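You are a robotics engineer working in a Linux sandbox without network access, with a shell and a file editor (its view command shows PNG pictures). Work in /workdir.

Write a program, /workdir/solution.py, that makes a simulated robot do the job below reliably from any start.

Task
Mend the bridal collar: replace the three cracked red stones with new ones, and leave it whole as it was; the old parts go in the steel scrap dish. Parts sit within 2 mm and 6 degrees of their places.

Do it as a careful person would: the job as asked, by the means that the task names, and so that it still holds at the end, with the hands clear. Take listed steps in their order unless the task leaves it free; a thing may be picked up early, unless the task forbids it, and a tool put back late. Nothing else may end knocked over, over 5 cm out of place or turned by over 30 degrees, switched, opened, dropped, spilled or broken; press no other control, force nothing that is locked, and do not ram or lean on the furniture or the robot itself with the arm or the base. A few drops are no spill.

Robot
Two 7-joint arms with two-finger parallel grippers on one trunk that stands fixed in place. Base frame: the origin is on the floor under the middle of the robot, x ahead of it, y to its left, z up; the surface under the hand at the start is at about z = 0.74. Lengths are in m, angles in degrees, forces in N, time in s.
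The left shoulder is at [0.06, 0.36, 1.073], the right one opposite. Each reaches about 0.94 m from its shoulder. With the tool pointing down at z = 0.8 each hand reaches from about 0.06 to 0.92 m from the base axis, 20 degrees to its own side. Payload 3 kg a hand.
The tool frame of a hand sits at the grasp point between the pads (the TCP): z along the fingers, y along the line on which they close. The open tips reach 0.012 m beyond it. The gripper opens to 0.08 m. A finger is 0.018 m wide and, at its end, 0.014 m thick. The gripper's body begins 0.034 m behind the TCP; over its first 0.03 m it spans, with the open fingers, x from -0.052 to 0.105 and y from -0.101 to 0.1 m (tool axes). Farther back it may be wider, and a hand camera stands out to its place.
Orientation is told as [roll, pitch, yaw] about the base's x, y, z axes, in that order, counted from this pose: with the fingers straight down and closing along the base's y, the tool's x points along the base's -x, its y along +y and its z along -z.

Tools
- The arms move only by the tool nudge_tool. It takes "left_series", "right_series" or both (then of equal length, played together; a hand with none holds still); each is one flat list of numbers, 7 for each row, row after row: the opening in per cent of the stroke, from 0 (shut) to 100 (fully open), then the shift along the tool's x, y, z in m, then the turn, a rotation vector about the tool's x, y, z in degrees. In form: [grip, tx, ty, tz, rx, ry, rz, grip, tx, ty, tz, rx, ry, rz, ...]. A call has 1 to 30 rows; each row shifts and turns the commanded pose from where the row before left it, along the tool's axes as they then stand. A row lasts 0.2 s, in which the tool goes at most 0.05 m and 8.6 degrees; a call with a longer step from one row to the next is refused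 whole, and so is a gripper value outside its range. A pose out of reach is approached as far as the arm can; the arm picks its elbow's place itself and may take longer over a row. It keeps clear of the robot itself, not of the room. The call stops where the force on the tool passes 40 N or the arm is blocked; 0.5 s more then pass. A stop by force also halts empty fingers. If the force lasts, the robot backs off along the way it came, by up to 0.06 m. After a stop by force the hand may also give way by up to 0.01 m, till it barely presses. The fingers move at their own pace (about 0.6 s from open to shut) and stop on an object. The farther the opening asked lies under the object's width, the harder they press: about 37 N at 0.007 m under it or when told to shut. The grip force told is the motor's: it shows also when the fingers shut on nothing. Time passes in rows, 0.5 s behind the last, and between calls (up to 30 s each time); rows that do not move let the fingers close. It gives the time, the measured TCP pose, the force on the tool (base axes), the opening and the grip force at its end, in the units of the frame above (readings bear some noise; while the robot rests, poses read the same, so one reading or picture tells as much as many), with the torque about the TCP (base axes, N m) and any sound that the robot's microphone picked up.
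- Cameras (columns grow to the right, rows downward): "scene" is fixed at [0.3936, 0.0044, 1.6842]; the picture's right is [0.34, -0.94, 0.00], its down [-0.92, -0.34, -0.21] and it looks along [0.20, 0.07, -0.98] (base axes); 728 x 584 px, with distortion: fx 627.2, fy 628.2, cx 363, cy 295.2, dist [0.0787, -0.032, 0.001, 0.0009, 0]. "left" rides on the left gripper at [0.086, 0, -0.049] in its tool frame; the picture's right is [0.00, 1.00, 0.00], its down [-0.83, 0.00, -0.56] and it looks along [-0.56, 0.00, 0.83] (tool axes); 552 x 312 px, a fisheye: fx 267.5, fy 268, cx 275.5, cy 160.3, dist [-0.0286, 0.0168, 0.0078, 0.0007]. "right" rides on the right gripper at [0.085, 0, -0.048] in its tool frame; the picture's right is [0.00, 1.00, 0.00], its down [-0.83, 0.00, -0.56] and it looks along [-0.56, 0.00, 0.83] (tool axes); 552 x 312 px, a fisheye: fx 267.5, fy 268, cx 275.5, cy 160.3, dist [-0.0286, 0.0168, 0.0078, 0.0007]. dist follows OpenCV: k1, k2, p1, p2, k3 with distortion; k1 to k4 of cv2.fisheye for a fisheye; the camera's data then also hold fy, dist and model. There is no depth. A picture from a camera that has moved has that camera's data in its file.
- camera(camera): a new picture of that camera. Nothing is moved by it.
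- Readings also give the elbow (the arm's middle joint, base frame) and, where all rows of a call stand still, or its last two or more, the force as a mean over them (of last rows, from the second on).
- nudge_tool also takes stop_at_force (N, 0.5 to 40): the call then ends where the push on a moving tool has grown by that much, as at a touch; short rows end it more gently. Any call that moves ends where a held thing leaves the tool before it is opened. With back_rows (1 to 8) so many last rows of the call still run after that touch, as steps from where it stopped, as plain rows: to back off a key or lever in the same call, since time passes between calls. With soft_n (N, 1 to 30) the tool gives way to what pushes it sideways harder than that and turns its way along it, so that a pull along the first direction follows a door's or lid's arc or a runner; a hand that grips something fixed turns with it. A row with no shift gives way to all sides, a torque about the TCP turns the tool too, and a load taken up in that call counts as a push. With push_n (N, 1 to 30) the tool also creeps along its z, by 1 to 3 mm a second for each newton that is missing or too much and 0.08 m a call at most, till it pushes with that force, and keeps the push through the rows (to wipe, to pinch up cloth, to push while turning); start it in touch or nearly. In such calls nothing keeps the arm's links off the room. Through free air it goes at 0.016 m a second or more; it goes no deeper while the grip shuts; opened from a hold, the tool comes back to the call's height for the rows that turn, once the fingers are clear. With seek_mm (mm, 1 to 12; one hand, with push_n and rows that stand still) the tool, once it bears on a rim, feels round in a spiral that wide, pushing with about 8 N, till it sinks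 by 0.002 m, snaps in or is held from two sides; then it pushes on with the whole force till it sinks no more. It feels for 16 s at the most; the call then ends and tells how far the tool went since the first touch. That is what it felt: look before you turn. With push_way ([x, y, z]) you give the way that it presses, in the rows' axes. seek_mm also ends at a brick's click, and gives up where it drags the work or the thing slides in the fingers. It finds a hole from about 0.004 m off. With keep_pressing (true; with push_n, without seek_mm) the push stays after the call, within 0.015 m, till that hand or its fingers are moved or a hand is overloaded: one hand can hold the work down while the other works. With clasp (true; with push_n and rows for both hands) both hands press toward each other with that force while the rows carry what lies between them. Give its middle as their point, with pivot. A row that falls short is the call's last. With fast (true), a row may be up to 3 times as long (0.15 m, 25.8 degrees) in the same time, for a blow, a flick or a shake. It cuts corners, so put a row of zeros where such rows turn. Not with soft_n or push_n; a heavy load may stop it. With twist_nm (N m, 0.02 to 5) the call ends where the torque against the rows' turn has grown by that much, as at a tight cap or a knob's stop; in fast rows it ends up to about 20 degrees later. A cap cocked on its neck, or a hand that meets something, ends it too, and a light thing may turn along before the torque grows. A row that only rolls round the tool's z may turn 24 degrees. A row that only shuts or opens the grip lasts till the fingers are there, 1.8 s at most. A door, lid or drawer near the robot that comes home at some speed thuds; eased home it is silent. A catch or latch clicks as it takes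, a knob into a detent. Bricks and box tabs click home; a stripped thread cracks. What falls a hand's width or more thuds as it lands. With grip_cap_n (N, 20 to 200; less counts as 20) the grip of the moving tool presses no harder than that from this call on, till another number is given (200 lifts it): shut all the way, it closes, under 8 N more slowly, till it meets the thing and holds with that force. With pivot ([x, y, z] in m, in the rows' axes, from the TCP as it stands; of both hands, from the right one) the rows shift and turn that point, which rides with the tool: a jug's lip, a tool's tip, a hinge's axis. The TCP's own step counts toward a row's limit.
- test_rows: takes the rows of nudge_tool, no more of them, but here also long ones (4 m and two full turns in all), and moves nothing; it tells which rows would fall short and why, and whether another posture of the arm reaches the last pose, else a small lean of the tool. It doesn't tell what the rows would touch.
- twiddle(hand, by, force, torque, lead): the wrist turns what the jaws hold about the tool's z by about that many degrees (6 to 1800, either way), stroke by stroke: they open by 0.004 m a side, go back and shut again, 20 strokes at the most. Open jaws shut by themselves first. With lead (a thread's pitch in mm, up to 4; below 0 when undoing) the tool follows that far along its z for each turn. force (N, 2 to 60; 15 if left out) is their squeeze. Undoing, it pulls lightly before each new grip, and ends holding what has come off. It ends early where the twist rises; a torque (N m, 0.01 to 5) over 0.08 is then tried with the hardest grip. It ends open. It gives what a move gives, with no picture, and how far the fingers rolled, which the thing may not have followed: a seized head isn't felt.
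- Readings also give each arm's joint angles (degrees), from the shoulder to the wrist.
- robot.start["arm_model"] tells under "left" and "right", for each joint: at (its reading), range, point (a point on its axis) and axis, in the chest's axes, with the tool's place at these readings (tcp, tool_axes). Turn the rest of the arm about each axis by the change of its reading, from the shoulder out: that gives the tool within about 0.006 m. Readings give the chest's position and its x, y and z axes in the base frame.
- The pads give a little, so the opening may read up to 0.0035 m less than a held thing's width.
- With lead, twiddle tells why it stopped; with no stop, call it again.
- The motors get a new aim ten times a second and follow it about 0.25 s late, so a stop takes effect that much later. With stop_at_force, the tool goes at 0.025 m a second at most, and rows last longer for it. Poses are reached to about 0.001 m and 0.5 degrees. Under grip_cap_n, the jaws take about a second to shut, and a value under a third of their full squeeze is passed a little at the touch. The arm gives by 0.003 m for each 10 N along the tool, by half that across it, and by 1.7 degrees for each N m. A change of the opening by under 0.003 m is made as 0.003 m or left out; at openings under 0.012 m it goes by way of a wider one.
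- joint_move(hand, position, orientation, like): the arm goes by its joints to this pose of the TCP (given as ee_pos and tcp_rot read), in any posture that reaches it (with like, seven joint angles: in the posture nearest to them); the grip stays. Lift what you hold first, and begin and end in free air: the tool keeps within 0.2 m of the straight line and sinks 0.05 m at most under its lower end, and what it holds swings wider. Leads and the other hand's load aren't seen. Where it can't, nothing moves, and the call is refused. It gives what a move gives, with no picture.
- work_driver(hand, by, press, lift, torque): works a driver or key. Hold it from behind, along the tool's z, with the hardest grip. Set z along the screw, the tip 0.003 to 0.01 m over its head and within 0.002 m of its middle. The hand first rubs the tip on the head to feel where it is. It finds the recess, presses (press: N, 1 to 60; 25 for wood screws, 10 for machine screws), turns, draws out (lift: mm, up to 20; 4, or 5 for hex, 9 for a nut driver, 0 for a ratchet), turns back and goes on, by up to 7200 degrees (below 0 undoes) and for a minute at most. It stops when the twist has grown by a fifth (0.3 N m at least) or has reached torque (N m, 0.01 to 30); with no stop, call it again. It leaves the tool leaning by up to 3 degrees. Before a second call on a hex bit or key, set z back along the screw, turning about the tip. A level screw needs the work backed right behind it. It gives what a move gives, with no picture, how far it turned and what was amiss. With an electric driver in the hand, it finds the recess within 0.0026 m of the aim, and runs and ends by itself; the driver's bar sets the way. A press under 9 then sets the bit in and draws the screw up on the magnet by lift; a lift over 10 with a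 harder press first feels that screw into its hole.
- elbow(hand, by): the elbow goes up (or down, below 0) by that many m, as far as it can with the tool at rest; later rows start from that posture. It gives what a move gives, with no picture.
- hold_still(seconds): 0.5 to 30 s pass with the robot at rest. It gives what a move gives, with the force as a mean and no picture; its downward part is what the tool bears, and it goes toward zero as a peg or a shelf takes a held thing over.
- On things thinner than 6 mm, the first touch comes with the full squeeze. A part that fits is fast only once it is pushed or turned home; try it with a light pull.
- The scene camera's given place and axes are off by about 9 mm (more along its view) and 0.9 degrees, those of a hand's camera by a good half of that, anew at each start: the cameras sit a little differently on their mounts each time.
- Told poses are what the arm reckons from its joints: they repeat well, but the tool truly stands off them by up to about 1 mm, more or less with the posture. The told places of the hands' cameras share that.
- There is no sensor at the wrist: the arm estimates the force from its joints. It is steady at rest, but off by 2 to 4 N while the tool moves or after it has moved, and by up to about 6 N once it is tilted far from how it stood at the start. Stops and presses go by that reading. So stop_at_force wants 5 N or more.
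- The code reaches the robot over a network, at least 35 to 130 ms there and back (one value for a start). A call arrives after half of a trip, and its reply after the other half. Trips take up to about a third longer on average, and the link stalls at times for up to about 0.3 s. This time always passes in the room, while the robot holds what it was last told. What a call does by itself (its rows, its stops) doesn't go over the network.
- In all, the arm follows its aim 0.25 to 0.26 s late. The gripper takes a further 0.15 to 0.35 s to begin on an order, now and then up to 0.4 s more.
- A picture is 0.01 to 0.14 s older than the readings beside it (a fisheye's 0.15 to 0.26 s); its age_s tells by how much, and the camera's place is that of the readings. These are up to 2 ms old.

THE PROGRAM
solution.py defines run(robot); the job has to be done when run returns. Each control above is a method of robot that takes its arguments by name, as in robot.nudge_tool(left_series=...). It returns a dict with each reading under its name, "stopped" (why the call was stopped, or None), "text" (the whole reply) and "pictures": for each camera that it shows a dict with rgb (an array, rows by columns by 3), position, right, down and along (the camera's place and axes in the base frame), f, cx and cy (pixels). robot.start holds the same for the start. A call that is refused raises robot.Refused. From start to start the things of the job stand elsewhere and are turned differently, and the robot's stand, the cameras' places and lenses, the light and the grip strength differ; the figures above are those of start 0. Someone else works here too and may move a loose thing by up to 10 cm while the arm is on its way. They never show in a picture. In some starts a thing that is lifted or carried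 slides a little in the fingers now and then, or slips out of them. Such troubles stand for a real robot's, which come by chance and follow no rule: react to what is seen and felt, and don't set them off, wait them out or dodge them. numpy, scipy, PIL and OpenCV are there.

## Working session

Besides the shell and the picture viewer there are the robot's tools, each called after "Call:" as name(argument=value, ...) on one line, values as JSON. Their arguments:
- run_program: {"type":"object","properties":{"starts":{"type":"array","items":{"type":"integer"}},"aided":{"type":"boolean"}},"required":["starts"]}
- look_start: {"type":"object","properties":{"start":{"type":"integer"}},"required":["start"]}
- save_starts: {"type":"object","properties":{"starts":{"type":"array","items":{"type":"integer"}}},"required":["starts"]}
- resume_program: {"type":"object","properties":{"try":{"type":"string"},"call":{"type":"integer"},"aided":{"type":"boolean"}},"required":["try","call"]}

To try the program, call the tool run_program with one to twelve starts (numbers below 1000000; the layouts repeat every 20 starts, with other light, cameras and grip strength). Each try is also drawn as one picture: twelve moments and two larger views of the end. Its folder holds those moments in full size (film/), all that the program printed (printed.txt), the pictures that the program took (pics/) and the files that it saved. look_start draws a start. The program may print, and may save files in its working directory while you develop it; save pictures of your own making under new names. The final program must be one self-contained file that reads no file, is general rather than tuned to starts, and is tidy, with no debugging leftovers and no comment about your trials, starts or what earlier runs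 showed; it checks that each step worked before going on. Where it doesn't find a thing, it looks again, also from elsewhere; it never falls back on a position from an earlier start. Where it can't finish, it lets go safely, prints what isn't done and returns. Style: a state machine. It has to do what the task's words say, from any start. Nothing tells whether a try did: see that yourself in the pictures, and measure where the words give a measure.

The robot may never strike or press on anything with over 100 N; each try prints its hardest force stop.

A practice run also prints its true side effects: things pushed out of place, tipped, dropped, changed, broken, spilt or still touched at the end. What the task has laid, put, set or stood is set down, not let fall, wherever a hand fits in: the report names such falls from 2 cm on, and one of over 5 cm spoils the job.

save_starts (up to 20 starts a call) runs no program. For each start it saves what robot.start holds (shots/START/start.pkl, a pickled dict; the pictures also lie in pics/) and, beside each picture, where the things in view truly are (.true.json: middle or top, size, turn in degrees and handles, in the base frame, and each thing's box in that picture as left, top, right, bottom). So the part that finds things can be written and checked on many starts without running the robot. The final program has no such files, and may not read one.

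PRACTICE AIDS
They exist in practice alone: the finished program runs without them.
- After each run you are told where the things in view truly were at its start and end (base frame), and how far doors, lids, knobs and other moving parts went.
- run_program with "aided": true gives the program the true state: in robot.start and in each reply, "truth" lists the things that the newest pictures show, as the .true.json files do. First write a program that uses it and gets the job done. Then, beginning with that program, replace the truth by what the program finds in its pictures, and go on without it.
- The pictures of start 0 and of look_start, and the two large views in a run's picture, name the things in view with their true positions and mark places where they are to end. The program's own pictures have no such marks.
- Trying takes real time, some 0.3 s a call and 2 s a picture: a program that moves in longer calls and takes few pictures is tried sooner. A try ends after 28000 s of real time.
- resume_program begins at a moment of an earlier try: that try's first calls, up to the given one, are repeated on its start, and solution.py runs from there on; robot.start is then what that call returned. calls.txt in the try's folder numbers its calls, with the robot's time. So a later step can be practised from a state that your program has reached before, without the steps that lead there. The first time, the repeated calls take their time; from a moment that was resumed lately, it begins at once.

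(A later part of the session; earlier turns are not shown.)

```bash
cd /workdir && cat src/d_job.py
```

```text
# ---------------------------------------------------------------- the job

class State(Enum):
    SURVEY = auto()         # map the bench from above
    CALIBRATE = auto()      # find how a camera sits on its hand
    INSPECT = auto()        # look closely at the red slots and into the dish
    CHOOSE = auto()         # decide what is to be done next
    PRY = auto()            # take a stone in the collar, and rock it till it comes loose
    PULL = auto()           # lift it out of its seat
    SCRAP = auto()          # set a cracked stone down in the dish
    EXAMINE = auto()        # find what a loose stone is and how it lies
    PICK = auto()           # take it up
    STAGE = auto()          # set it down on the table, nearer to upright and in reach of both arms
    INSERT = auto()         # put a new stone into its seat
    PRESS = auto()          # click it home
    RECOVER = auto()        # free the hand after a setback
    DONE = auto()


class Job:
    """The state machine: each state is the method of its name, and returns the next state."""

    def __init__(self, robot):
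        self.bench = Bench()
        self.rig = Rig(robot, self.bench)
        self.troubles = (Setback, robot.Refused)
        self.slot = self.stone = None       # what is being worked on
        self.bite = 0.0068                  # TCP over a seated stone at which the pads just take in its seat too
        self.pulled = set()                 # slots that have lost their cracked stones
        self.clicked = set()                # slots in which a new stone has clicked home
        self.misses = []                    # places where a close look found no stone
        self.inspected = False              # nothing has been touched since the last inspection

    @property
    def arm(self):
        return self.rig.arm

    def run(self):
        state, setbacks = State.SURVEY, 0
        for _ in range(MOST_STEPS):
            if state is State.DONE or setbacks > MOST_SETBACKS:
                break
            try:
                state = getattr(self, state.name.lower())()
            except self.troubles as trouble:
                print(f"{state.name.capitalize()}: {trouble}.")
                state, setbacks = State.RECOVER, setbacks + 1
                self.rig.swing = 0.3 * np.sin(2.4 * setbacks)
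        self.withdraw()
        self.report(state)

    # ------------------------------------------------------------ looking

    def survey(self):
        rig, bench, looks = self.rig, self.bench, []
        for arm in rig.arms:
            rig.use(arm)
            looks += [(arm, rig.view(np.array([x, 0.22 * arm.side, BOARD]), 0.35, (18, 0))) for x in (0.47, 0.63)]
        views = [view for _, view in looks]
        dark = [1 - view.warm for view in views]
        board = find_box(Box("board", (0.122, 0.314), BOARD, BOARD), views, dark, np.array([0.62, 0]), 0.3)
        for arm, view in looks[1::2]:
            colour = board_colour(view, board)
            arm.camera.gains = arm.camera.gains * colour.mean() / colour
        views = [View(arm.camera, *view.taken) for arm, view in looks]
        bench.board, bench.collar = board, find_collar(views, board.pose, 0.25)
        if not all(arm.calibrated for arm in rig.arms):
            return State.CALIBRATE
        warm, steel = [view.warm for view in views], [steeliness(view, board) for view in views]
        bench.block = find_box(Box("block", (0.042, 0.058), BOARD + 0.012, BOARD), views, warm, board.pose, 0.35)
        bench.dish = find_box(Box("dish", (0.045, 0.055), BOARD + 0.018, BOARD + 0.018), views, steel, board.pose, 0.4)
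        bench.loose = []
        sightings = [(view.at, spot - view.at) for view in views
                     for spot in spot_stones(view, bench, board.pose, 0.48)]
        for lens, way in sorted(sightings, key=lambda sighting: norm(sighting[1])):
            spot = lens + way * (bench.floor(lens + way) + HALF - lens[2]) / way[2]
            if (-0.33 < board.local(spot)[0] < board.half[0] + 0.015 and bench.dish.distance(spot) > 0
                    and all(norm((stone.middle - spot)[:2]) > 0.018 for stone in bench.loose)):
                bench.loose.append(Stone(spot))
        return State.CHOOSE

    def calibrate(self):
        rig, bench = self.rig, self.bench
        waiting = [arm for arm in rig.arms if not arm.calibrated]
        arm = rig.arm if rig.arm in waiting else waiting[0]
        rig.use(arm)
        views = [rig.view(bench.collar.middle(), 0.2)]
        bench.collar = find_collar(views, bench.collar.pose, 0.05)
        target = bench.collar.middle()
        home = unit((SHOULDER[arm.hand] - target)[:2])
        aside = arm.side * np.array([-home[1], home[0]])
        for distance, lean, yaw in ((0.16, -20 * aside, 0), (0.17, 15 * (home + aside), 0), (0.16, 25 * home, -70),
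                                    (0.15, 0 * home, -90), (0.16, 0 * home, -150), (0.16, 30 * home, -150)):
            views.append(rig.view(target, distance, lean, yaw * arm.side))
        arm.camera, bench.collar = calibrate(arm.camera, views, bench.collar)
        arm.calibrated = True
        return State.CALIBRATE if len(waiting) > 1 else State.SURVEY

    def inspect(self):
        rig, bench, shares = self.rig, self.bench, {}
        for slot in RED_SLOTS:
            rig.use(rig.best_arm(bench.collar.seat(slot)))
            views = [rig.peer(bench.collar.seat(slot), [-0.03, aside, 0.115]) for aside in (0.025, -0.025)]
            self.track_collar(views)
            stone = Stone(bench.collar.seat(slot), UP)
            kind = kind_of(views, stone)
            if kind == "unknown":
                raise Setback(f"slot {slot} isn't in view")
            if kind != "other":
                shares[slot] = crack_share(gem_faces(views, stone))
        rig.use(rig.best_arm(bench.dish.middle()))
        self.look_into_dish()
        worst = sorted(shares, key=shares.get, reverse=True)[:max(CRACKED - len(bench.scrap), 0)]
        for slot in RED_SLOTS:
            if slot not in shares:
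                self.note_empty(slot)
            elif slot in worst and shares[slot] > CRACK_LEVEL:
                bench.slots[slot] = "cracked"
            else:
                bench.slots[slot] = "placed" if slot in self.pulled - self.clicked else "sound"
        self.inspected = True
        return State.CHOOSE

    def examine(self):
        rig, bench, known = self.rig, self.bench, self.stone
        self.misses.append(known.middle)
        rig.use(rig.best_arm(known.middle, self.goal(known)))
        offsets = [-0.03, 0.07, 0.115], [-0.09, 0, 0.095], [-0.03, -0.07, 0.115]
        views = [rig.peer(known.middle, offset) for offset in offsets]
        spots = [spot for view in views for spot in spot_stones(view, bench, known.middle, 0.015)[:1]]
        stone = fit_stone(views, at_height(np.mean(spots or [known.middle], 0), known.middle[2]), bench.collar)
        if stone is None:
            raise Setback("no stone lies where one was expected")
        self.misses.pop()
        known.middle, known.axis = stone.middle, stone.axis
        for resting in np.array([TABLE, BOARD]) + stone.rest_height():
            if abs(resting - stone.middle[2]) < 0.0025:
                known.middle = at_height(stone.middle, resting)
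        if bench.block.distance(stone.middle) < 0.04:
            bench.block = trim_box(bench.block, views, [view.warm for view in views])
        if known.kind == "unknown":
            known.kind = "new" if stone.kind == "cracked" and not self.strays() else stone.kind
        return State.PICK if known.kind in self.wanted() else State.CHOOSE

    def track_collar(self, views):
        """Bring the collar's pose up to date."""
        gems = [gem for view in views for gem in find_gems(view)]
        collar, pairs = fit_collar(snap_collar(self.bench.collar, gems)[0], gems)
        if len(pairs) < 2:
            raise Setback("the collar isn't where it was")
        self.bench.collar = collar

    def track_held(self, view):
        """Bring up to date how far the upright stone in the hand has slid down between the fingers."""
        arm = self.arm
        slid = follow_stone(view, arm.load(), self.bench.collar, UP[None], gem_only=True)
        if slid is None or abs(arm.held.middle[2] - slid[2] - DEPTH) > 0.004:
            raise Setback("the stone has slid in the fingers")
        arm.held.middle = arm.held.middle + slid @ arm.tool

    def look_into_dish(self):
        """Bring the dish's pose up to date, and the places in it at which stones lie."""
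        bench = self.bench
        view = self.rig.peer(bench.dish.middle(), [-0.002, 0, 0.125])
        dish = bench.dish = follow_dish(bench.dish, view)
        spots = [dish.local(spot) for spot in spot_stones(view, bench, dish.pose, 0.06) if dish.distance(spot) < 0]
        bench.scrap = spots[:len(self.pulled)]

    def hover_over(self, slot):
        """Bring the hand over a slot, following the collar; returns the view from there."""
        for _ in range(3):
            seat = self.bench.collar.seat(slot)
            tool = seat_tool(self.arm, self.bench, slot)
            self.rig.travel(at_height(seat, HOVER + DEPTH), tool, None if self.arm.held else AJAR)
            view = self.arm.look()
            self.track_collar([view])
            if norm(self.bench.collar.seat(slot) - seat) < 0.004:
                return view
        raise Setback("the collar doesn't keep its place")

    # ------------------------------------------------------------ deciding

    def strays(self):
        """How many cracked stones are neither in the collar nor in the dish."""
        return max(CRACKED - len(self.bench.scrap) - len(self.bench.slots_that_are("cracked")), 0)

    def wanted(self):
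        """The kinds of loose stone that there is work for."""
        kinds = ["cracked"] * bool(self.strays()) + ["new"] * bool(self.bench.slots_that_are("empty"))
        return kinds + ["unknown"] if kinds else []

    def goal(self, stone):
        empty = self.bench.slots_that_are("empty")
        return self.bench.collar.seat(empty[0]) if empty and stone.kind != "cracked" else self.bench.dish.middle()

    def choose(self):
        bench = self.bench

        def doubt(stone):
            misses = sum(norm((place - stone.middle)[:2]) < 0.015 for place in self.misses)
            return misses + 2 * (bench.block.distance(stone.middle) < 0), stone.kind == "unknown"

        stones = [stone for stone in bench.loose if stone.kind in self.wanted()]
        if not bench.slots:
            return State.INSPECT
        if bench.slots_that_are("placed"):
            self.slot = bench.slots_that_are("placed")[0]
            return State.PRESS
        if stones:
            self.stone = min(stones, key=doubt)
            return State.EXAMINE
        if bench.slots_that_are("cracked") and (self.inspected or not self.wanted()):
            self.slot = bench.slots_that_are("cracked")[0]
            return State.PRY
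        if not self.inspected:
            return State.INSPECT
        if self.wanted():
            raise Setback("a stone is missing")
        return State.DONE

    def onward(self):
        """Where the stone in the hand goes next."""
        arm, held = self.arm, self.arm.held
        goal = self.goal(held)
        if arm.unease(goal) and self.rig.best_arm(goal) is not arm:
            return State.STAGE
        if held.kind == "cracked":
            return State.SCRAP
        return State.INSERT if held.kind == "new" and held.axis[2] < -0.99 else State.STAGE

    # ------------------------------------------------------------ handling

    def pry(self):
        rig, bench, slot = self.rig, self.bench, self.slot
        self.inspected = False
        rig.use(rig.best_arm(bench.collar.seat(slot), bench.dish.middle()))
        self.expect_stone_in(slot)
        arm, seat, inward = rig.arm, bench.collar.seat(slot), -heading(bench.collar.flat(slot))
        if arm.lower(seat + self.bite * UP) > 0.002:
            raise Setback("the fingers don't get round the stone")
        arm.sounds.clear()
        arm.grasp(Stone(seat, UP, "cracked" if bench.slots[slot] == "cracked" else "unknown"))
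        arm.follow([], rest=4)
        if arm.heard("pop"):        # the squeeze alone has loosened it
            arm.go(arm.tcp + 0.003 * UP, step=0.001)
            return State.PULL
        arm.rock(seat + 0.0095 * inward - 0.004 * UP, inward, 15)
        if arm.heard("snap"):
            arm.set_fingers(AJAR)
            raise Setback("the stone has snapped back into its seat")
        arm.rock(arm.load().middle - 0.006 * UP, -inward, 15, lift=0.004)     # a tilted peg jams in its hole
        return State.PULL

    def pull(self):
        bench, arm = self.bench, self.arm
        before = find_gems(arm.look())
        arm.go(arm.tcp + 0.01 * UP, step=0.003)
        if not stays(bench.collar, self.slot, before, find_gems(arm.look())):
            arm.lower(at_height(arm.tcp, SEATED + DEPTH))
            arm.set_fingers(AJAR)
            self.bite = np.clip(self.bite + (0.0007 if arm.sounds else -0.0007), 0.0055, 0.008)
            raise Setback("the collar comes up with the stone")
        self.note_empty(self.slot)
        arm.rise()
        return self.onward()

    def expect_stone_in(self, slot):
        if not shows_red(self.hover_over(slot), self.bench.collar.seat(slot)):
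            self.note_empty(slot)
            raise Setback(f"no stone shows in slot {slot}")

    def scrap(self):
        before = len(self.bench.scrap)
        tcp, tool = scrap_pose(self.arm, self.bench)
        self.rig.travel(at_height(tcp, HOVER + DEPTH), tool)
        self.set_down(tcp)
        self.look_into_dish()
        if len(self.bench.scrap) <= before:
            raise Setback("the stone doesn't show in the dish")
        return State.CHOOSE

    def pick(self):
        bench, arm, stone = self.bench, self.arm, self.stone
        self.inspected = False
        upright = stone.axis[2] > 0.96
        tcp, tool = grasp_pose(arm, bench, stone, not upright and stone.kind != "cracked")
        in_hand = (stone.middle - tcp) @ tool
        self.rig.travel(tcp + (HOVER - stone.middle[2]) * UP, tool, AJAR)
        view = arm.look()
        shift = follow_stone(view, stone, bench.collar, np.eye(3)[:2]) if upright else None
        if shift is not None:
            stone.middle = stone.middle + shift
        elif not shows_stone(view, stone, bench.collar):
            raise Setback("the stone isn't where it was")
        if arm.lower(stone.middle - arm.tool @ in_hand) > 0.003:
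            raise Setback("the fingers don't get round the stone")
        arm.grasp(stone)
        bench.loose.remove(stone)
        arm.rise()
        return self.onward()

    def stage(self):
        board, kind = self.bench.board, self.arm.held.kind
        spots = grid(-board.half[0] - np.array([0.08, 0.12]), np.linspace(-0.3, 0.3, 13)).reshape(-1, 2)
        tcp, tool = staging_pose(self.rig, board.place(spots, TABLE))
        self.rig.travel(tcp + (HOVER - TABLE - HALF) * UP, tool)
        self.bench.loose.insert(0, Stone(self.set_down(tcp), None, kind))
        return State.CHOOSE

    def set_down(self, tcp):
        """Lower the held stone till it rests, let go and rise; returns where it was left."""
        arm = self.arm
        if arm.lower(tcp, 0.0007) > 0.008:
            raise Setback("something is in the way under the stone")
        place = arm.load().middle
        arm.set_fingers(AJAR)
        arm.rise()
        return place

    def insert(self):
        bench, arm = self.bench, self.arm
        self.slot = bench.slots_that_are("empty")[0]
        for _ in range(3):
            view = self.hover_over(self.slot)
            if shows_red(view, bench.collar.seat(self.slot)):
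                bench.slots.clear()
                raise Setback("the slot isn't empty")
            self.track_held(view)
            arm.sounds.clear()
            if arm.lower(bench.collar.seat(self.slot) - arm.tool @ arm.held.middle, 0.0005) > 0.002:
                self.track_held(arm.look())
            if arm.load().middle[2] < SEATED + 0.0024:
                arm.set_fingers(AJAR)
                bench.slots[self.slot] = "placed"
                arm.rise()
                return self.note_click() or State.PRESS
            arm.rise()
        raise Setback("the stone doesn't go into its seat")

    def press(self):
        rig, bench = self.rig, self.bench
        self.inspected = False
        if self.arm.unease(bench.collar.seat(self.slot)):
            rig.use(rig.best_arm(bench.collar.seat(self.slot)))
        self.expect_stone_in(self.slot)
        arm = rig.arm
        arm.sounds.clear()
        arm.set_fingers(0)
        arm.go(bench.collar.seat(self.slot) + (HALF + TIP + 0.0035) * UP, step=0.005, rest=3)
        free = arm.force
        for _ in range(16):
            push = arm.force - free
            if arm.sounds or push[2] > 30:
                break
            arm.go(arm.tcp + at_height(0.00025 * push, -0.0015), rest=2)    # gives way sideways as it presses
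        arm.go(arm.tcp + 0.03 * UP, step=0.005)
        return self.note_click() or State.PRY

    def note_click(self):
        """If the last sound was a stone clicking home, its slot is done."""
        if not self.arm.heard("snap"):
            return None
        self.bench.slots[self.slot] = "sound"
        self.clicked.add(self.slot)
        return State.CHOOSE

    def note_empty(self, slot):
        self.bench.slots[slot] = "empty"
        self.pulled.add(slot)
        self.clicked.discard(slot)

    # ------------------------------------------------------------ mending matters, and ending

    def recover(self):
        arm = self.arm
        self.inspected = False
        if not arm.held:
            arm.set_fingers(max(arm.opening, AJAR, min(arm.gap + 0.006, STROKE)))
        arm.rise()
        if arm.held:
            self.stage()
        return State.SURVEY

    def withdraw(self):
        """Set down what is still held, and take both hands clear."""
        for arm in sorted(self.rig.arms, key=lambda arm: arm is not self.arm):
            with suppress(*self.troubles):
                if arm.held:
                    arm.lower(at_height(arm.tcp, TABLE + TIP))
                    arm.set_fingers(AJAR)
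                arm.rise()
            with suppress(*self.troubles):
                self.rig.park(arm)

    def report(self, state):
        if state is State.DONE:
            print("The collar is mended, and the cracked stones are in the dish.")
            return
        open_slots = {slot: what for slot, what in self.bench.slots.items() if what != "sound"}
        print(f"Not done: {len(self.bench.scrap)} of {CRACKED} cracked stones are in the dish;",
              f"slots still to be mended: {open_slots}." if self.bench.slots else "the collar wasn't inspected.")


def run(robot):
    Job(robot).run()
```

```bash
cd /workdir && cat src/b_vision.py
```

```text
# ---------------------------------------------------------------- seeing

class View:
    """A picture of a hand camera with its geometry and its colour measures."""

    def __init__(self, camera, picture, tcp, tool, gap):
        self.taken, self.tcp, self.tool = (picture, tcp, tool, gap), tcp, tool
        self.at, self.axes = tcp + tool @ camera.lens, tool @ camera.axes
        self.focal = np.array([picture["f"], picture["fy"]])
        self.centre = np.array([picture["cx"], picture["cy"]])
        self.angles = np.linspace(0, 1.45, 300)
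        self.bent = self.angles * np.polyval([*picture["dist"][::-1], 1], self.angles ** 2)
        self.rgb = cv2.GaussianBlur((picture["rgb"] * camera.gains).astype(np.float32), (0, 0), 0.6)
        r, g, b = cv2.split(self.rgb)
        self.red = (r - 1.7 * g + 0.7 * b) / (r + 12)
        self.green = (g - r) / (g + 12)
        self.gold = (g - b) / (g + 8)
        self.white = b / (np.maximum(r, g) + 8) * (b > 1.3 * np.percentile(b, 45))
        self.warm = ramp((r - b) / (r + 8), 0.1, 0.3)       # wood or gold
        self.clear = cv2.erode((self.rgb.max(2) > 4).astype(np.uint8), disc(2))
        finger = grid([-0.012, 0.012], [-0.002, 0.016], [TIP, -0.03]).reshape(-1, 3)
        link = grid([-0.015, 0.015], [0.0, 0.035], [-0.03]).reshape(-1, 3)
        for side in (-1, 1):
            corners = (np.vstack([finger, link]) + [0, gap / 2, 0]) * [1, side, 1]
            cv2.fillConvexPoly(self.clear, cv2.convexHull(self.pixel(tcp + corners @ tool.T).astype(np.int32)), 0)

    def pixel(self, points):
        local = (points - self.at) @ self.axes
        radius = norm(local[..., :2]) + 1e-12
        bent = np.interp(np.arctan2(radius, local[..., 2]), self.angles, self.bent, right=9)
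        return self.centre + self.focal * local[..., :2] * (bent / radius)[..., None]

    def ray(self, pixels):
        """Unit rays in the camera's own axes."""
        flat = (pixels - self.centre) / self.focal
        bent = norm(flat) + 1e-12
        angle = np.interp(bent, self.bent, self.angles)
        return np.concatenate([flat * (np.sin(angle) / bent)[..., None], np.cos(angle)[..., None]], -1)

    def sample(self, points, *images):
        """The images' values where a grid of points shows, and whether it shows at all."""
        where = self.pixel(points).astype(np.float32)
        seen = cv2.remap(self.clear, where, None, cv2.INTER_NEAREST) > 0
        return [cv2.remap(image, where, None, cv2.INTER_LINEAR) for image in images] + [seen]

    def shows(self, point, margin=0.011):
        return self.sample((point + margin * circle(8) @ across(unit(point - self.at)))[None])[0].all()


def blobs(view, measure, level):
    """Convex patches where a colour measure is high: the ray to the middle of each, and its angular radius."""
    mask = (cv2.resize(measure, None, fx=2, fy=2) > level).astype(np.uint8)
    mask = cv2.morphologyEx(cv2.morphologyEx(mask, cv2.MORPH_OPEN, np.ones((3, 3))), cv2.MORPH_CLOSE, disc(3))
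    for contour in cv2.findContours(mask, cv2.RETR_EXTERNAL, cv2.CHAIN_APPROX_SIMPLE)[0]:
        outline = (cv2.convexHull(contour)[:, 0] - 0.5) / 2
        if cv2.contourArea(outline.astype(np.float32)) < 12:
            continue
        rays = view.ray(outline)
        middle = unit(rays.mean(0))
        rays /= (rays @ middle)[:, None]
        after = np.roll(rays, -1, 0)
        areas = abs(np.cross(rays - middle, after - middle) @ middle) / 2
        yield unit(areas @ (rays + after + middle)), np.sqrt(areas.sum() / np.pi)


def gem_rise(slant):
    """How high over a stone's middle the centre of its gem seems to be, seen at this slant."""
    return np.interp(np.degrees(slant), [20, 35, 50, 65], [0.0042, 0.0047, 0.0052, 0.0055])


@dataclass
class Gem:
    colour: str
    ray: np.ndarray             # in the camera's own axes
    place: np.ndarray           # of its stone's middle, if that sits in the collar
    error: float                # how far off that may be


def find_gems(view):
    """Red, green and white patches of the size that a gem in the collar would have."""
    gems = []
    colours = ("R", view.red, RED_LEVEL, 1), ("G", view.green, 0.2, 1), ("W", view.white, 0.55, 2)
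    for colour, measure, level, blur in colours:
        for ray, size in blobs(view, measure, level):
            way = view.axes @ ray
            slant = np.arccos(-way[2])
            if slant > 1.25:
                continue
            distance = (SEATED + gem_rise(slant) - view.at[2]) / way[2]
            place = view.at + distance * way
            share = size * distance / (0.0072 * np.cos(0.85 * slant) ** 0.45)
            if 0.62 < share < 1.25 and view.shows(place, 0.008):
                error = blur * (0.0001 + 0.0012 * distance + 0.003 * max(0.9 - share, 0)) / np.cos(slant)
                gems.append(Gem(colour, ray, at_height(place, SEATED), error))
    return gems


def match_gems(collar, gems, within):
    """Pairs of slot and gem that agree in colour and place."""
    pairs = []
    for slot, (colour, seat) in enumerate(zip(PATTERN, collar.seat(range(9)))):
        near = [gem for gem in gems if gem.colour == colour and norm(gem.place - seat) < within + 3 * gem.error]
        if near:
            pairs.append((slot, min(near, key=lambda gem: norm(gem.place - seat))))
    return pairs


def fit_collar(collar, gems, limits=(0.012, 0.005, 0.002)):
    """The collar's pose refined on the gems about it, and the pairs that bear it out."""
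    prior = collar.pose

    def misfit(pose):
        seats = Collar(pose).seat([slot for slot, _ in pairs])
        off = [(seat - gem.place)[:2] / gem.error for seat, (_, gem) in zip(seats, pairs)]
        return np.r_[np.ravel(off), (pose - prior) / [0.01, 0.01, 0.05]]

    for limit in limits:
        pairs = match_gems(collar, gems, limit)
        if len(pairs) < 2:
            return collar, []
        collar = Collar(least_squares(misfit, collar.pose, loss="soft_l1", x_scale=[0.001, 0.001, 0.01]).x)
    return collar, pairs


def snap_collar(rough, gems, turns=(0,)):
    """Like fit_collar, from a pose that may be 3 cm off, and turned by any of these degrees."""
    def agreement(trial):
        return sum(0.02 - norm(gem.place - trial.seat(slot)) for slot, gem in match_gems(trial, gems, 0.012))

    trials = [rough]
    for turned in (Collar(rough.pose + [0, 0, np.radians(by)]) for by in turns):
        for slot, gem in match_gems(turned, gems, 0.03):
            trials.append(Collar(turned.pose + gem.place - turned.seat(slot)))
    return fit_collar(max(trials, key=agreement), gems, (0.012, 0.012))


def stays(collar, slot, before, after):
    """Whether the gems in the other slots show at the same places in two views."""
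    first, second = (dict(match_gems(collar, gems, 0.015)) for gems in (before, after))
    moves = [norm(first[other].place - second[other].place) / (2 if PATTERN[other] == "W" else 1)
             for other in first.keys() & second.keys() - {slot}]
    return bool(moves) and max(moves) < 0.0017


def calibrate(camera, views, collar):
    """The camera, set on its hand so that all its views of the collar agree, and the collar as they show it."""
    pairs = [snap_collar(collar, find_gems(view))[1] for view in views]
    seen = [(i, slot, gem.ray) for i in range(len(views)) for slot, gem in pairs[i]]
    if len(seen) < 3.5 * len(views):
        raise Setback("too few gems were seen to calibrate a camera")
    index, slots, rays = map(np.array, zip(*seen))
    tcps, tools = np.array([view.tcp for view in views])[index], np.array([view.tool for view in views])[index]

    def misfit(p):
        trial, play = camera.moved(p), p[9:].reshape(-1, 3)     # each posture has a small error of its own
        ways = np.einsum("nij,nj->ni", tools @ trial.axes, rays)
        to_gem = Collar(p[6:9]).seat(slots) + gem_rise(np.arccos(-ways[:, 2]))[:, None] * UP
        to_gem -= tcps + tools @ trial.lens + play[index]
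        off = np.cross(to_gem, ways) / (0.0001 + 0.001 * norm(to_gem))[:, None]
        return np.r_[p[:3] / 0.006, p[3:6] / 0.009, p[9:] / 0.0004, off.ravel()]

    start = np.r_[np.zeros(6), collar.pose, np.zeros(3 * len(views))]
    fit = least_squares(misfit, start, loss="soft_l1", f_scale=1.5, x_scale=0.001)
    if np.percentile(abs(fit.fun), 85) > 2.5 or abs(fit.x[9:]).max() > 0.003:
        raise Setback("the views of the collar don't agree")
    return camera.moved(fit.x), Collar(fit.x[6:9])


FACE = grid(*[np.linspace(-0.0075, 0.0075, 41)] * 2)
FACE_MIDDLE = norm(FACE) < 0.005


def gem_faces(views, stone):
    """The face of a stone's gem as the best few of the views show it."""
    top = stone.middle + 0.0068 * stone.axis
    good = [view for view in views if unit(view.at - top) @ stone.axis > 0.55 and view.shows(top, 0.007)]
    good.sort(key=lambda view: norm(view.at - top) / (unit(view.at - top) @ stone.axis))
    return [view.sample(top + FACE @ across(stone.axis), view.rgb)[0] for view in good[:3]]


def crack_share(faces):
    """The share of a gem that thin pale lines cover; glints pass from view to view, cracks stay."""
    lines = [cv2.morphologyEx(face[..., 1] / (face[..., 0] + 5), cv2.MORPH_TOPHAT, disc(5)) for face in faces]
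    return np.percentile([(line[FACE_MIDDLE] > 0.1).mean() for line in lines], 35) if faces else 0.0


def kind_of(views, stone):
    faces = gem_faces(views, stone)
    if not faces:
        return "unknown"
    pixels = np.vstack([face[FACE_MIDDLE] for face in faces])
    r, g, b = pixels[np.argsort(pixels[:, 1] / (pixels[:, 0] + 5))[:len(pixels) // 3]].mean(0)
    if r - 1.7 * g + 0.7 * b < 0.35 * r or b - g > 0.19 * (r - g):
        return "other"
    return "cracked" if crack_share(faces) > CRACK_LEVEL else "new"


def stone_maps(view, points, step):
    """Over a grid of points: how much is gem, how much is stone of any part, and where each can be told."""
    red, gold, seen = view.sample(points, view.red, view.gold)
    fine, wide = disc(max(0.0012 / step, 1)), disc(0.012 / step)
    gem = ramp(cv2.morphologyEx(red, cv2.MORPH_CLOSE, fine), 0.12, 0.42)
    rich = cv2.morphologyEx(np.maximum(gold, 0.7 * gem - 0.1), cv2.MORPH_CLOSE, fine)
    lowest = cv2.erode(np.where(seen, cv2.GaussianBlur(rich, (0, 0), 0.001 / step), np.float32(1)), wide)
    ground = cv2.dilate(np.where(seen, lowest, np.float32(-1)), wide)
    body = np.maximum(ramp((rich - ground) / np.maximum(0.55 - ground, 0.1), 0.2, 0.75), gem)
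    return gem * seen, body * seen, seen, ramp(ground, 0.52, 0.42) * seen


def spot_stones(view, bench, middle, radius):
    """Places within a square about the middle where something like a loose stone shows, likeliest first."""
    collar, step = bench.collar, 0.0015
    span = np.arange(-radius - 0.03, radius + 0.03, step)
    points = grid(middle[0] + span, middle[1] + span, [BOARD + 0.005])[:, :, 0]
    gem, body, seen, _ = stone_maps(view, points, step)
    ways = unit(points - view.at)
    foot, waist, crown = (view.at + ways * ((z - view.at[2]) / ways[..., 2:]) for z in (BOARD, SEATED, SEATED + 0.005))
    wire = abs(norm(foot[..., :2] - collar.pose[:2]) - RING) < 0.012
    body = np.where(wire | (collar.distance(foot) < 0.001) | (collar.distance(waist) < -0.005), gem, body)
    for seat in collar.seat(bench.filled()):
        body[norm((crown - seat)[..., :2]) < 0.012] = 0
    reach = norm(grid(*[np.arange(-13, 14) * step] * 2))
    core, ring = reach < 0.008, (reach > 0.015) & (reach < 0.0195)
    score = cv2.filter2D(body.astype(np.float32), -1, core / core.sum() - ring / ring.sum())
    peaks = (score == cv2.dilate(score, disc(9))) & (score > 0.45) & (ways[..., 2] < -0.4)
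    peaks &= (abs(points - middle)[..., :2].max(-1) < radius) & (cv2.erode(seen.astype(np.uint8), disc(6)) > 0)
    return list(points[peaks][np.argsort(-score[peaks])])


class Patch:
    """The part of a view about a stone, against which a model of the stone is held."""
    STEP, WAYS, RIM = 0.0005, circle(24).astype(np.float32), circle(20)

    def __init__(self, view, middle, collar):
        self.at, self.distance = view.at, norm(middle - view.at)
        way = unit(middle - view.at)
        self.axes = np.vstack([across(way), way]).T
        flat = grid(*[np.arange(-64, 64) * self.STEP] * 2)
        points = middle + flat @ self.axes[:, :2].T
        *maps, telling = stone_maps(view, points, self.STEP)
        ways = unit(points - view.at)
        for z in (collar.top, SEATED + 0.004):      # gold can't be told from the collar's gold behind it
            telling = telling * (collar.distance(view.at + ways * ((z - view.at[2]) / ways[..., 2:])) > 0)
        maps.append(telling)
        self.gem, self.body, self.gem_weight, self.body_weight = (m[32:-32, 32:-32].ravel() for m in maps)
        self.extent = self.WAYS @ flat[32:-32, 32:-32].reshape(-1, 2).T.astype(np.float32)

    def misfit(self, middle, axis, blur):
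        rims = middle + STONE[:, 1, None, None] * axis + STONE[:, 0, None, None] * (self.RIM @ across(axis))
        local = (rims - self.at) @ self.axes
        flat = local[..., :2] * self.distance / local[..., 2:]
        extent = (flat.reshape(3, -1, 2) @ self.WAYS.T).max(1).astype(np.float32)
        gem, collet, peg = ramp((self.extent - extent[..., None]).max(1), blur, -blur)
        body, side = np.maximum(gem, collet), (self.at - middle) @ axis
        if side < 0:
            gem, body = gem * (1 - collet), body * (1 - peg)
        return np.r_[(gem - self.gem) * self.gem_weight, 0.7 * (body - self.body) * self.body_weight]


def settle(patches, middle, axis, blur, rounds, shifts=np.eye(3), tilting=False):
    """Move the model stone along the given ways towards what the patches show: misfit, middle and axis."""
    count = len(shifts) + 2 * tilting

    def moved(step):
        swing = step[-2:] @ across(axis) / HALF if tilting else 0
        return middle + step[:len(shifts)] @ shifts, unit(axis + swing)

    def misfit(step):
        return np.concatenate([patch.misfit(*moved(step), blur) for patch in patches])

    for _ in range(rounds):
        here = misfit(np.zeros(count))
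        slopes = np.array([(misfit(step) - here) / 0.0002 for step in np.eye(count) * 0.0002])
        normal = slopes @ slopes.T
        step = -np.linalg.solve(normal + np.eye(count) * (0.001 * np.trace(normal) + 1), slopes @ here)
        middle, axis = moved(step * min(1, 0.003 / (abs(step).max() + 1e-9)))
    return (misfit(np.zeros(count)) ** 2).sum() / (900 * len(patches)), middle, axis


def fit_stone(views, guess, collar):
    """The stone that several views show near the guess, however it lies; None if they show none."""
    guess = settle([Patch(view, guess, collar) for view in views], guess, UP, 0.004, 4)[1]
    patches = [Patch(view, guess, collar) for view in views]
    axes = [UP, -UP] + [np.r_[np.sin(t) * way, np.cos(t)] for t in np.radians([40, 90, 135]) for way in circle(6)]
    rough = sorted((settle(patches, guess, axis, 0.0015, 2, tilting=True) for axis in axes), key=lambda fit: fit[0])
    fine = [settle(patches, *fit[1:], 0.0008, 8, tilting=True) for fit in rough[:3]]
    cost, middle, axis = min(fine, key=lambda fit: fit[0])
    if cost > 0.24 or not TABLE + 0.003 < middle[2] < BOARD + 0.03 or min(p.body.sum() for p in patches) < 300:
        return None
    if abs(axis[2]) > 0.96:
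        _, middle, axis = settle(patches, middle, UP * np.sign(axis[2]), 0.0008, 3)
    return Stone(middle, axis, kind_of(views, Stone(middle, axis)))


def follow_stone(view, stone, collar, shifts, gem_only=False):
    """How far along the given ways one view shows a known stone to be off; None if it doesn't show it."""
    patch = Patch(view, stone.middle, collar)
    if gem_only:
        patch.body_weight = patch.body_weight * 0
    middle = settle([patch], stone.middle, stone.axis, 0.002, 3, shifts)[1]
    cost, middle, _ = settle([patch], middle, stone.axis, 0.0008, 4, shifts)
    if cost > 0.3 or (patch.gem if gem_only else patch.body).sum() < 150 or norm(middle - stone.middle) > 0.006:
        return None
    return middle - stone.middle


def shows_stone(view, stone, collar):
    """Whether something like a stone fills the place where this one should be."""
    return Patch(view, stone.middle, collar).body.reshape(64, 64)[22:42, 22:42].mean() > 0.6


def shows_red(view, seat):
    """Whether a red gem shows over this seat, be it tilted."""
    top = seat + 0.005 * UP
    flat = grid(*[np.linspace(-0.011, 0.011, 45)] * 2)
    red, seen = view.sample(top + flat @ across(unit(top - view.at)), view.red)
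    return ((red > RED_LEVEL) & seen)[norm(flat) < 0.011].mean() > 0.07


def board_colour(view, board):
    floor = board.place(grid(*[np.linspace(-half, half, 40) for half in board.half]), BOARD)
    rgb, warm, seen = view.sample(floor, view.rgb, view.warm)
    bare = seen & (warm < 0.7)
    if bare.sum() < 20:
        raise Setback("the board isn't in view")
    return np.percentile(rgb[bare], 40, axis=0)


def steeliness(view, board):
    """High where the picture is grey, and lighter than the board."""
    return (ramp(view.rgb.mean(2) / board_colour(view, board).mean(), 1.08, 1.3) * (1 - view.warm)).astype(np.float32)


def locate(shape, views, measures, middle, radius, yaws):
    """Search about the middle for the shape, over which the measures are high; None if it isn't there."""
    step = 0.004
    span = np.arange(-radius - shape.radius, radius + shape.radius, step)
    points = grid(middle[0] + span, middle[1] + span, [shape.top])[:, :, 0]
    total, weight = 0, 1e-9
    for view, measure in zip(views, measures):
        values, seen = view.sample(points, measure)
        share = seen * unit(view.at - points)[..., 2] ** 6
        total, weight = total + share * (values - 0.5), weight + share
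    picture, near = (total / weight).astype(np.float32), abs(points[..., :2] - middle[:2]).max(-1) < radius
    size = int((shape.radius + 0.016) / step)
    cells, best, found = grid(*[np.arange(-size, size + 1) * step] * 2), 0.4, None
    for yaw in np.radians(yaws):
        distance = replace(shape, pose=np.array([0, 0, yaw])).distance(cells)
        inside, outside = (distance < 0) & (distance > -0.03), (distance > 0) & (distance < 0.016)
        score = near * cv2.filter2D(picture, -1, inside / inside.sum() - outside / outside.sum())
        if score.max() > best:
            best, found = score.max(), replace(shape, pose=np.r_[points.reshape(-1, 3)[score.argmax(), :2], yaw])
    return found


def edge_contrast(box, view, measure, width):
    """Along each side, how much higher the measure is inside the box's outline than outside, and where that shows."""
    normals = np.array([[1, 0], [0, 1], [-1, 0], [0, -1]])[:, None]
    edges = (normals + np.linspace(-0.85, 0.85, 24)[:, None] * normals[..., ::-1]) * box.half
    heights = np.where(((box.local(view.at) - edges) * normals).sum(-1) > 0, box.foot, box.top)
    values, seen = zip(*(view.sample(box.place(edges + d * width * normals, heights), measure)
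                         for d in (-1, -0.4, 0.4, 1)))
    return (values[0] + values[1] - values[2] - values[3]) / 2 * (seen[0] & seen[3]), seen[0] & seen[3]


def trim_box(box, views, measures):
    """The box with its edges set on the outline that the views show."""
    scale = np.array([0.001, 0.001, 0.001 / max(box.half)])

    def dullness(step, start, width):
        trial = replace(box, pose=start + step * scale)
        return -sum(edge_contrast(trial, view, measure, width)[0].sum() for view, measure in zip(views, measures))

    for width in (0.008, 0.002):
        options = {"initial_simplex": np.vstack([np.zeros(3), np.eye(3) * width * 600]), "xatol": 0.1, "fatol": 0.5}
        step = minimize(dullness, np.zeros(3), (box.pose, width), "Nelder-Mead", options=options).x
        box = replace(box, pose=box.pose + step * scale)
    return box


def follow_dish(dish, view):
    """The dish set on its bright rim in a view from close above."""
    light = np.log(view.rgb.mean(2) + 5)
    dish = trim_box(dish, [view], [light])
    contrast, seen = edge_contrast(dish, view, light, 0.003)
    if ((contrast > 0.1).sum(1) >= np.maximum(0.6 * seen.sum(1), 6)).sum() < 3:
        raise Setback("the dish isn't where it was")
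    return dish


def find_box(box, views, measures, middle, radius):
    found = locate(box, views, measures, middle, radius, range(-90, 90, 3 if box.radius > 0.1 else 6))
    if found is None:
        raise Setback(f"the {box.name} isn't to be seen")
    return trim_box(found, views, measures)


def find_collar(views, middle, radius):
    rough = locate(Collar(), views, [view.warm for view in views], middle, radius, range(0, 360, 5))
    if rough is None:
        raise Setback("the collar isn't to be seen")
    collar, pairs = snap_collar(rough, [gem for view in views for gem in find_gems(view)], range(-60, 61, 4))
    return collar if len(pairs) > 3 else rough
```

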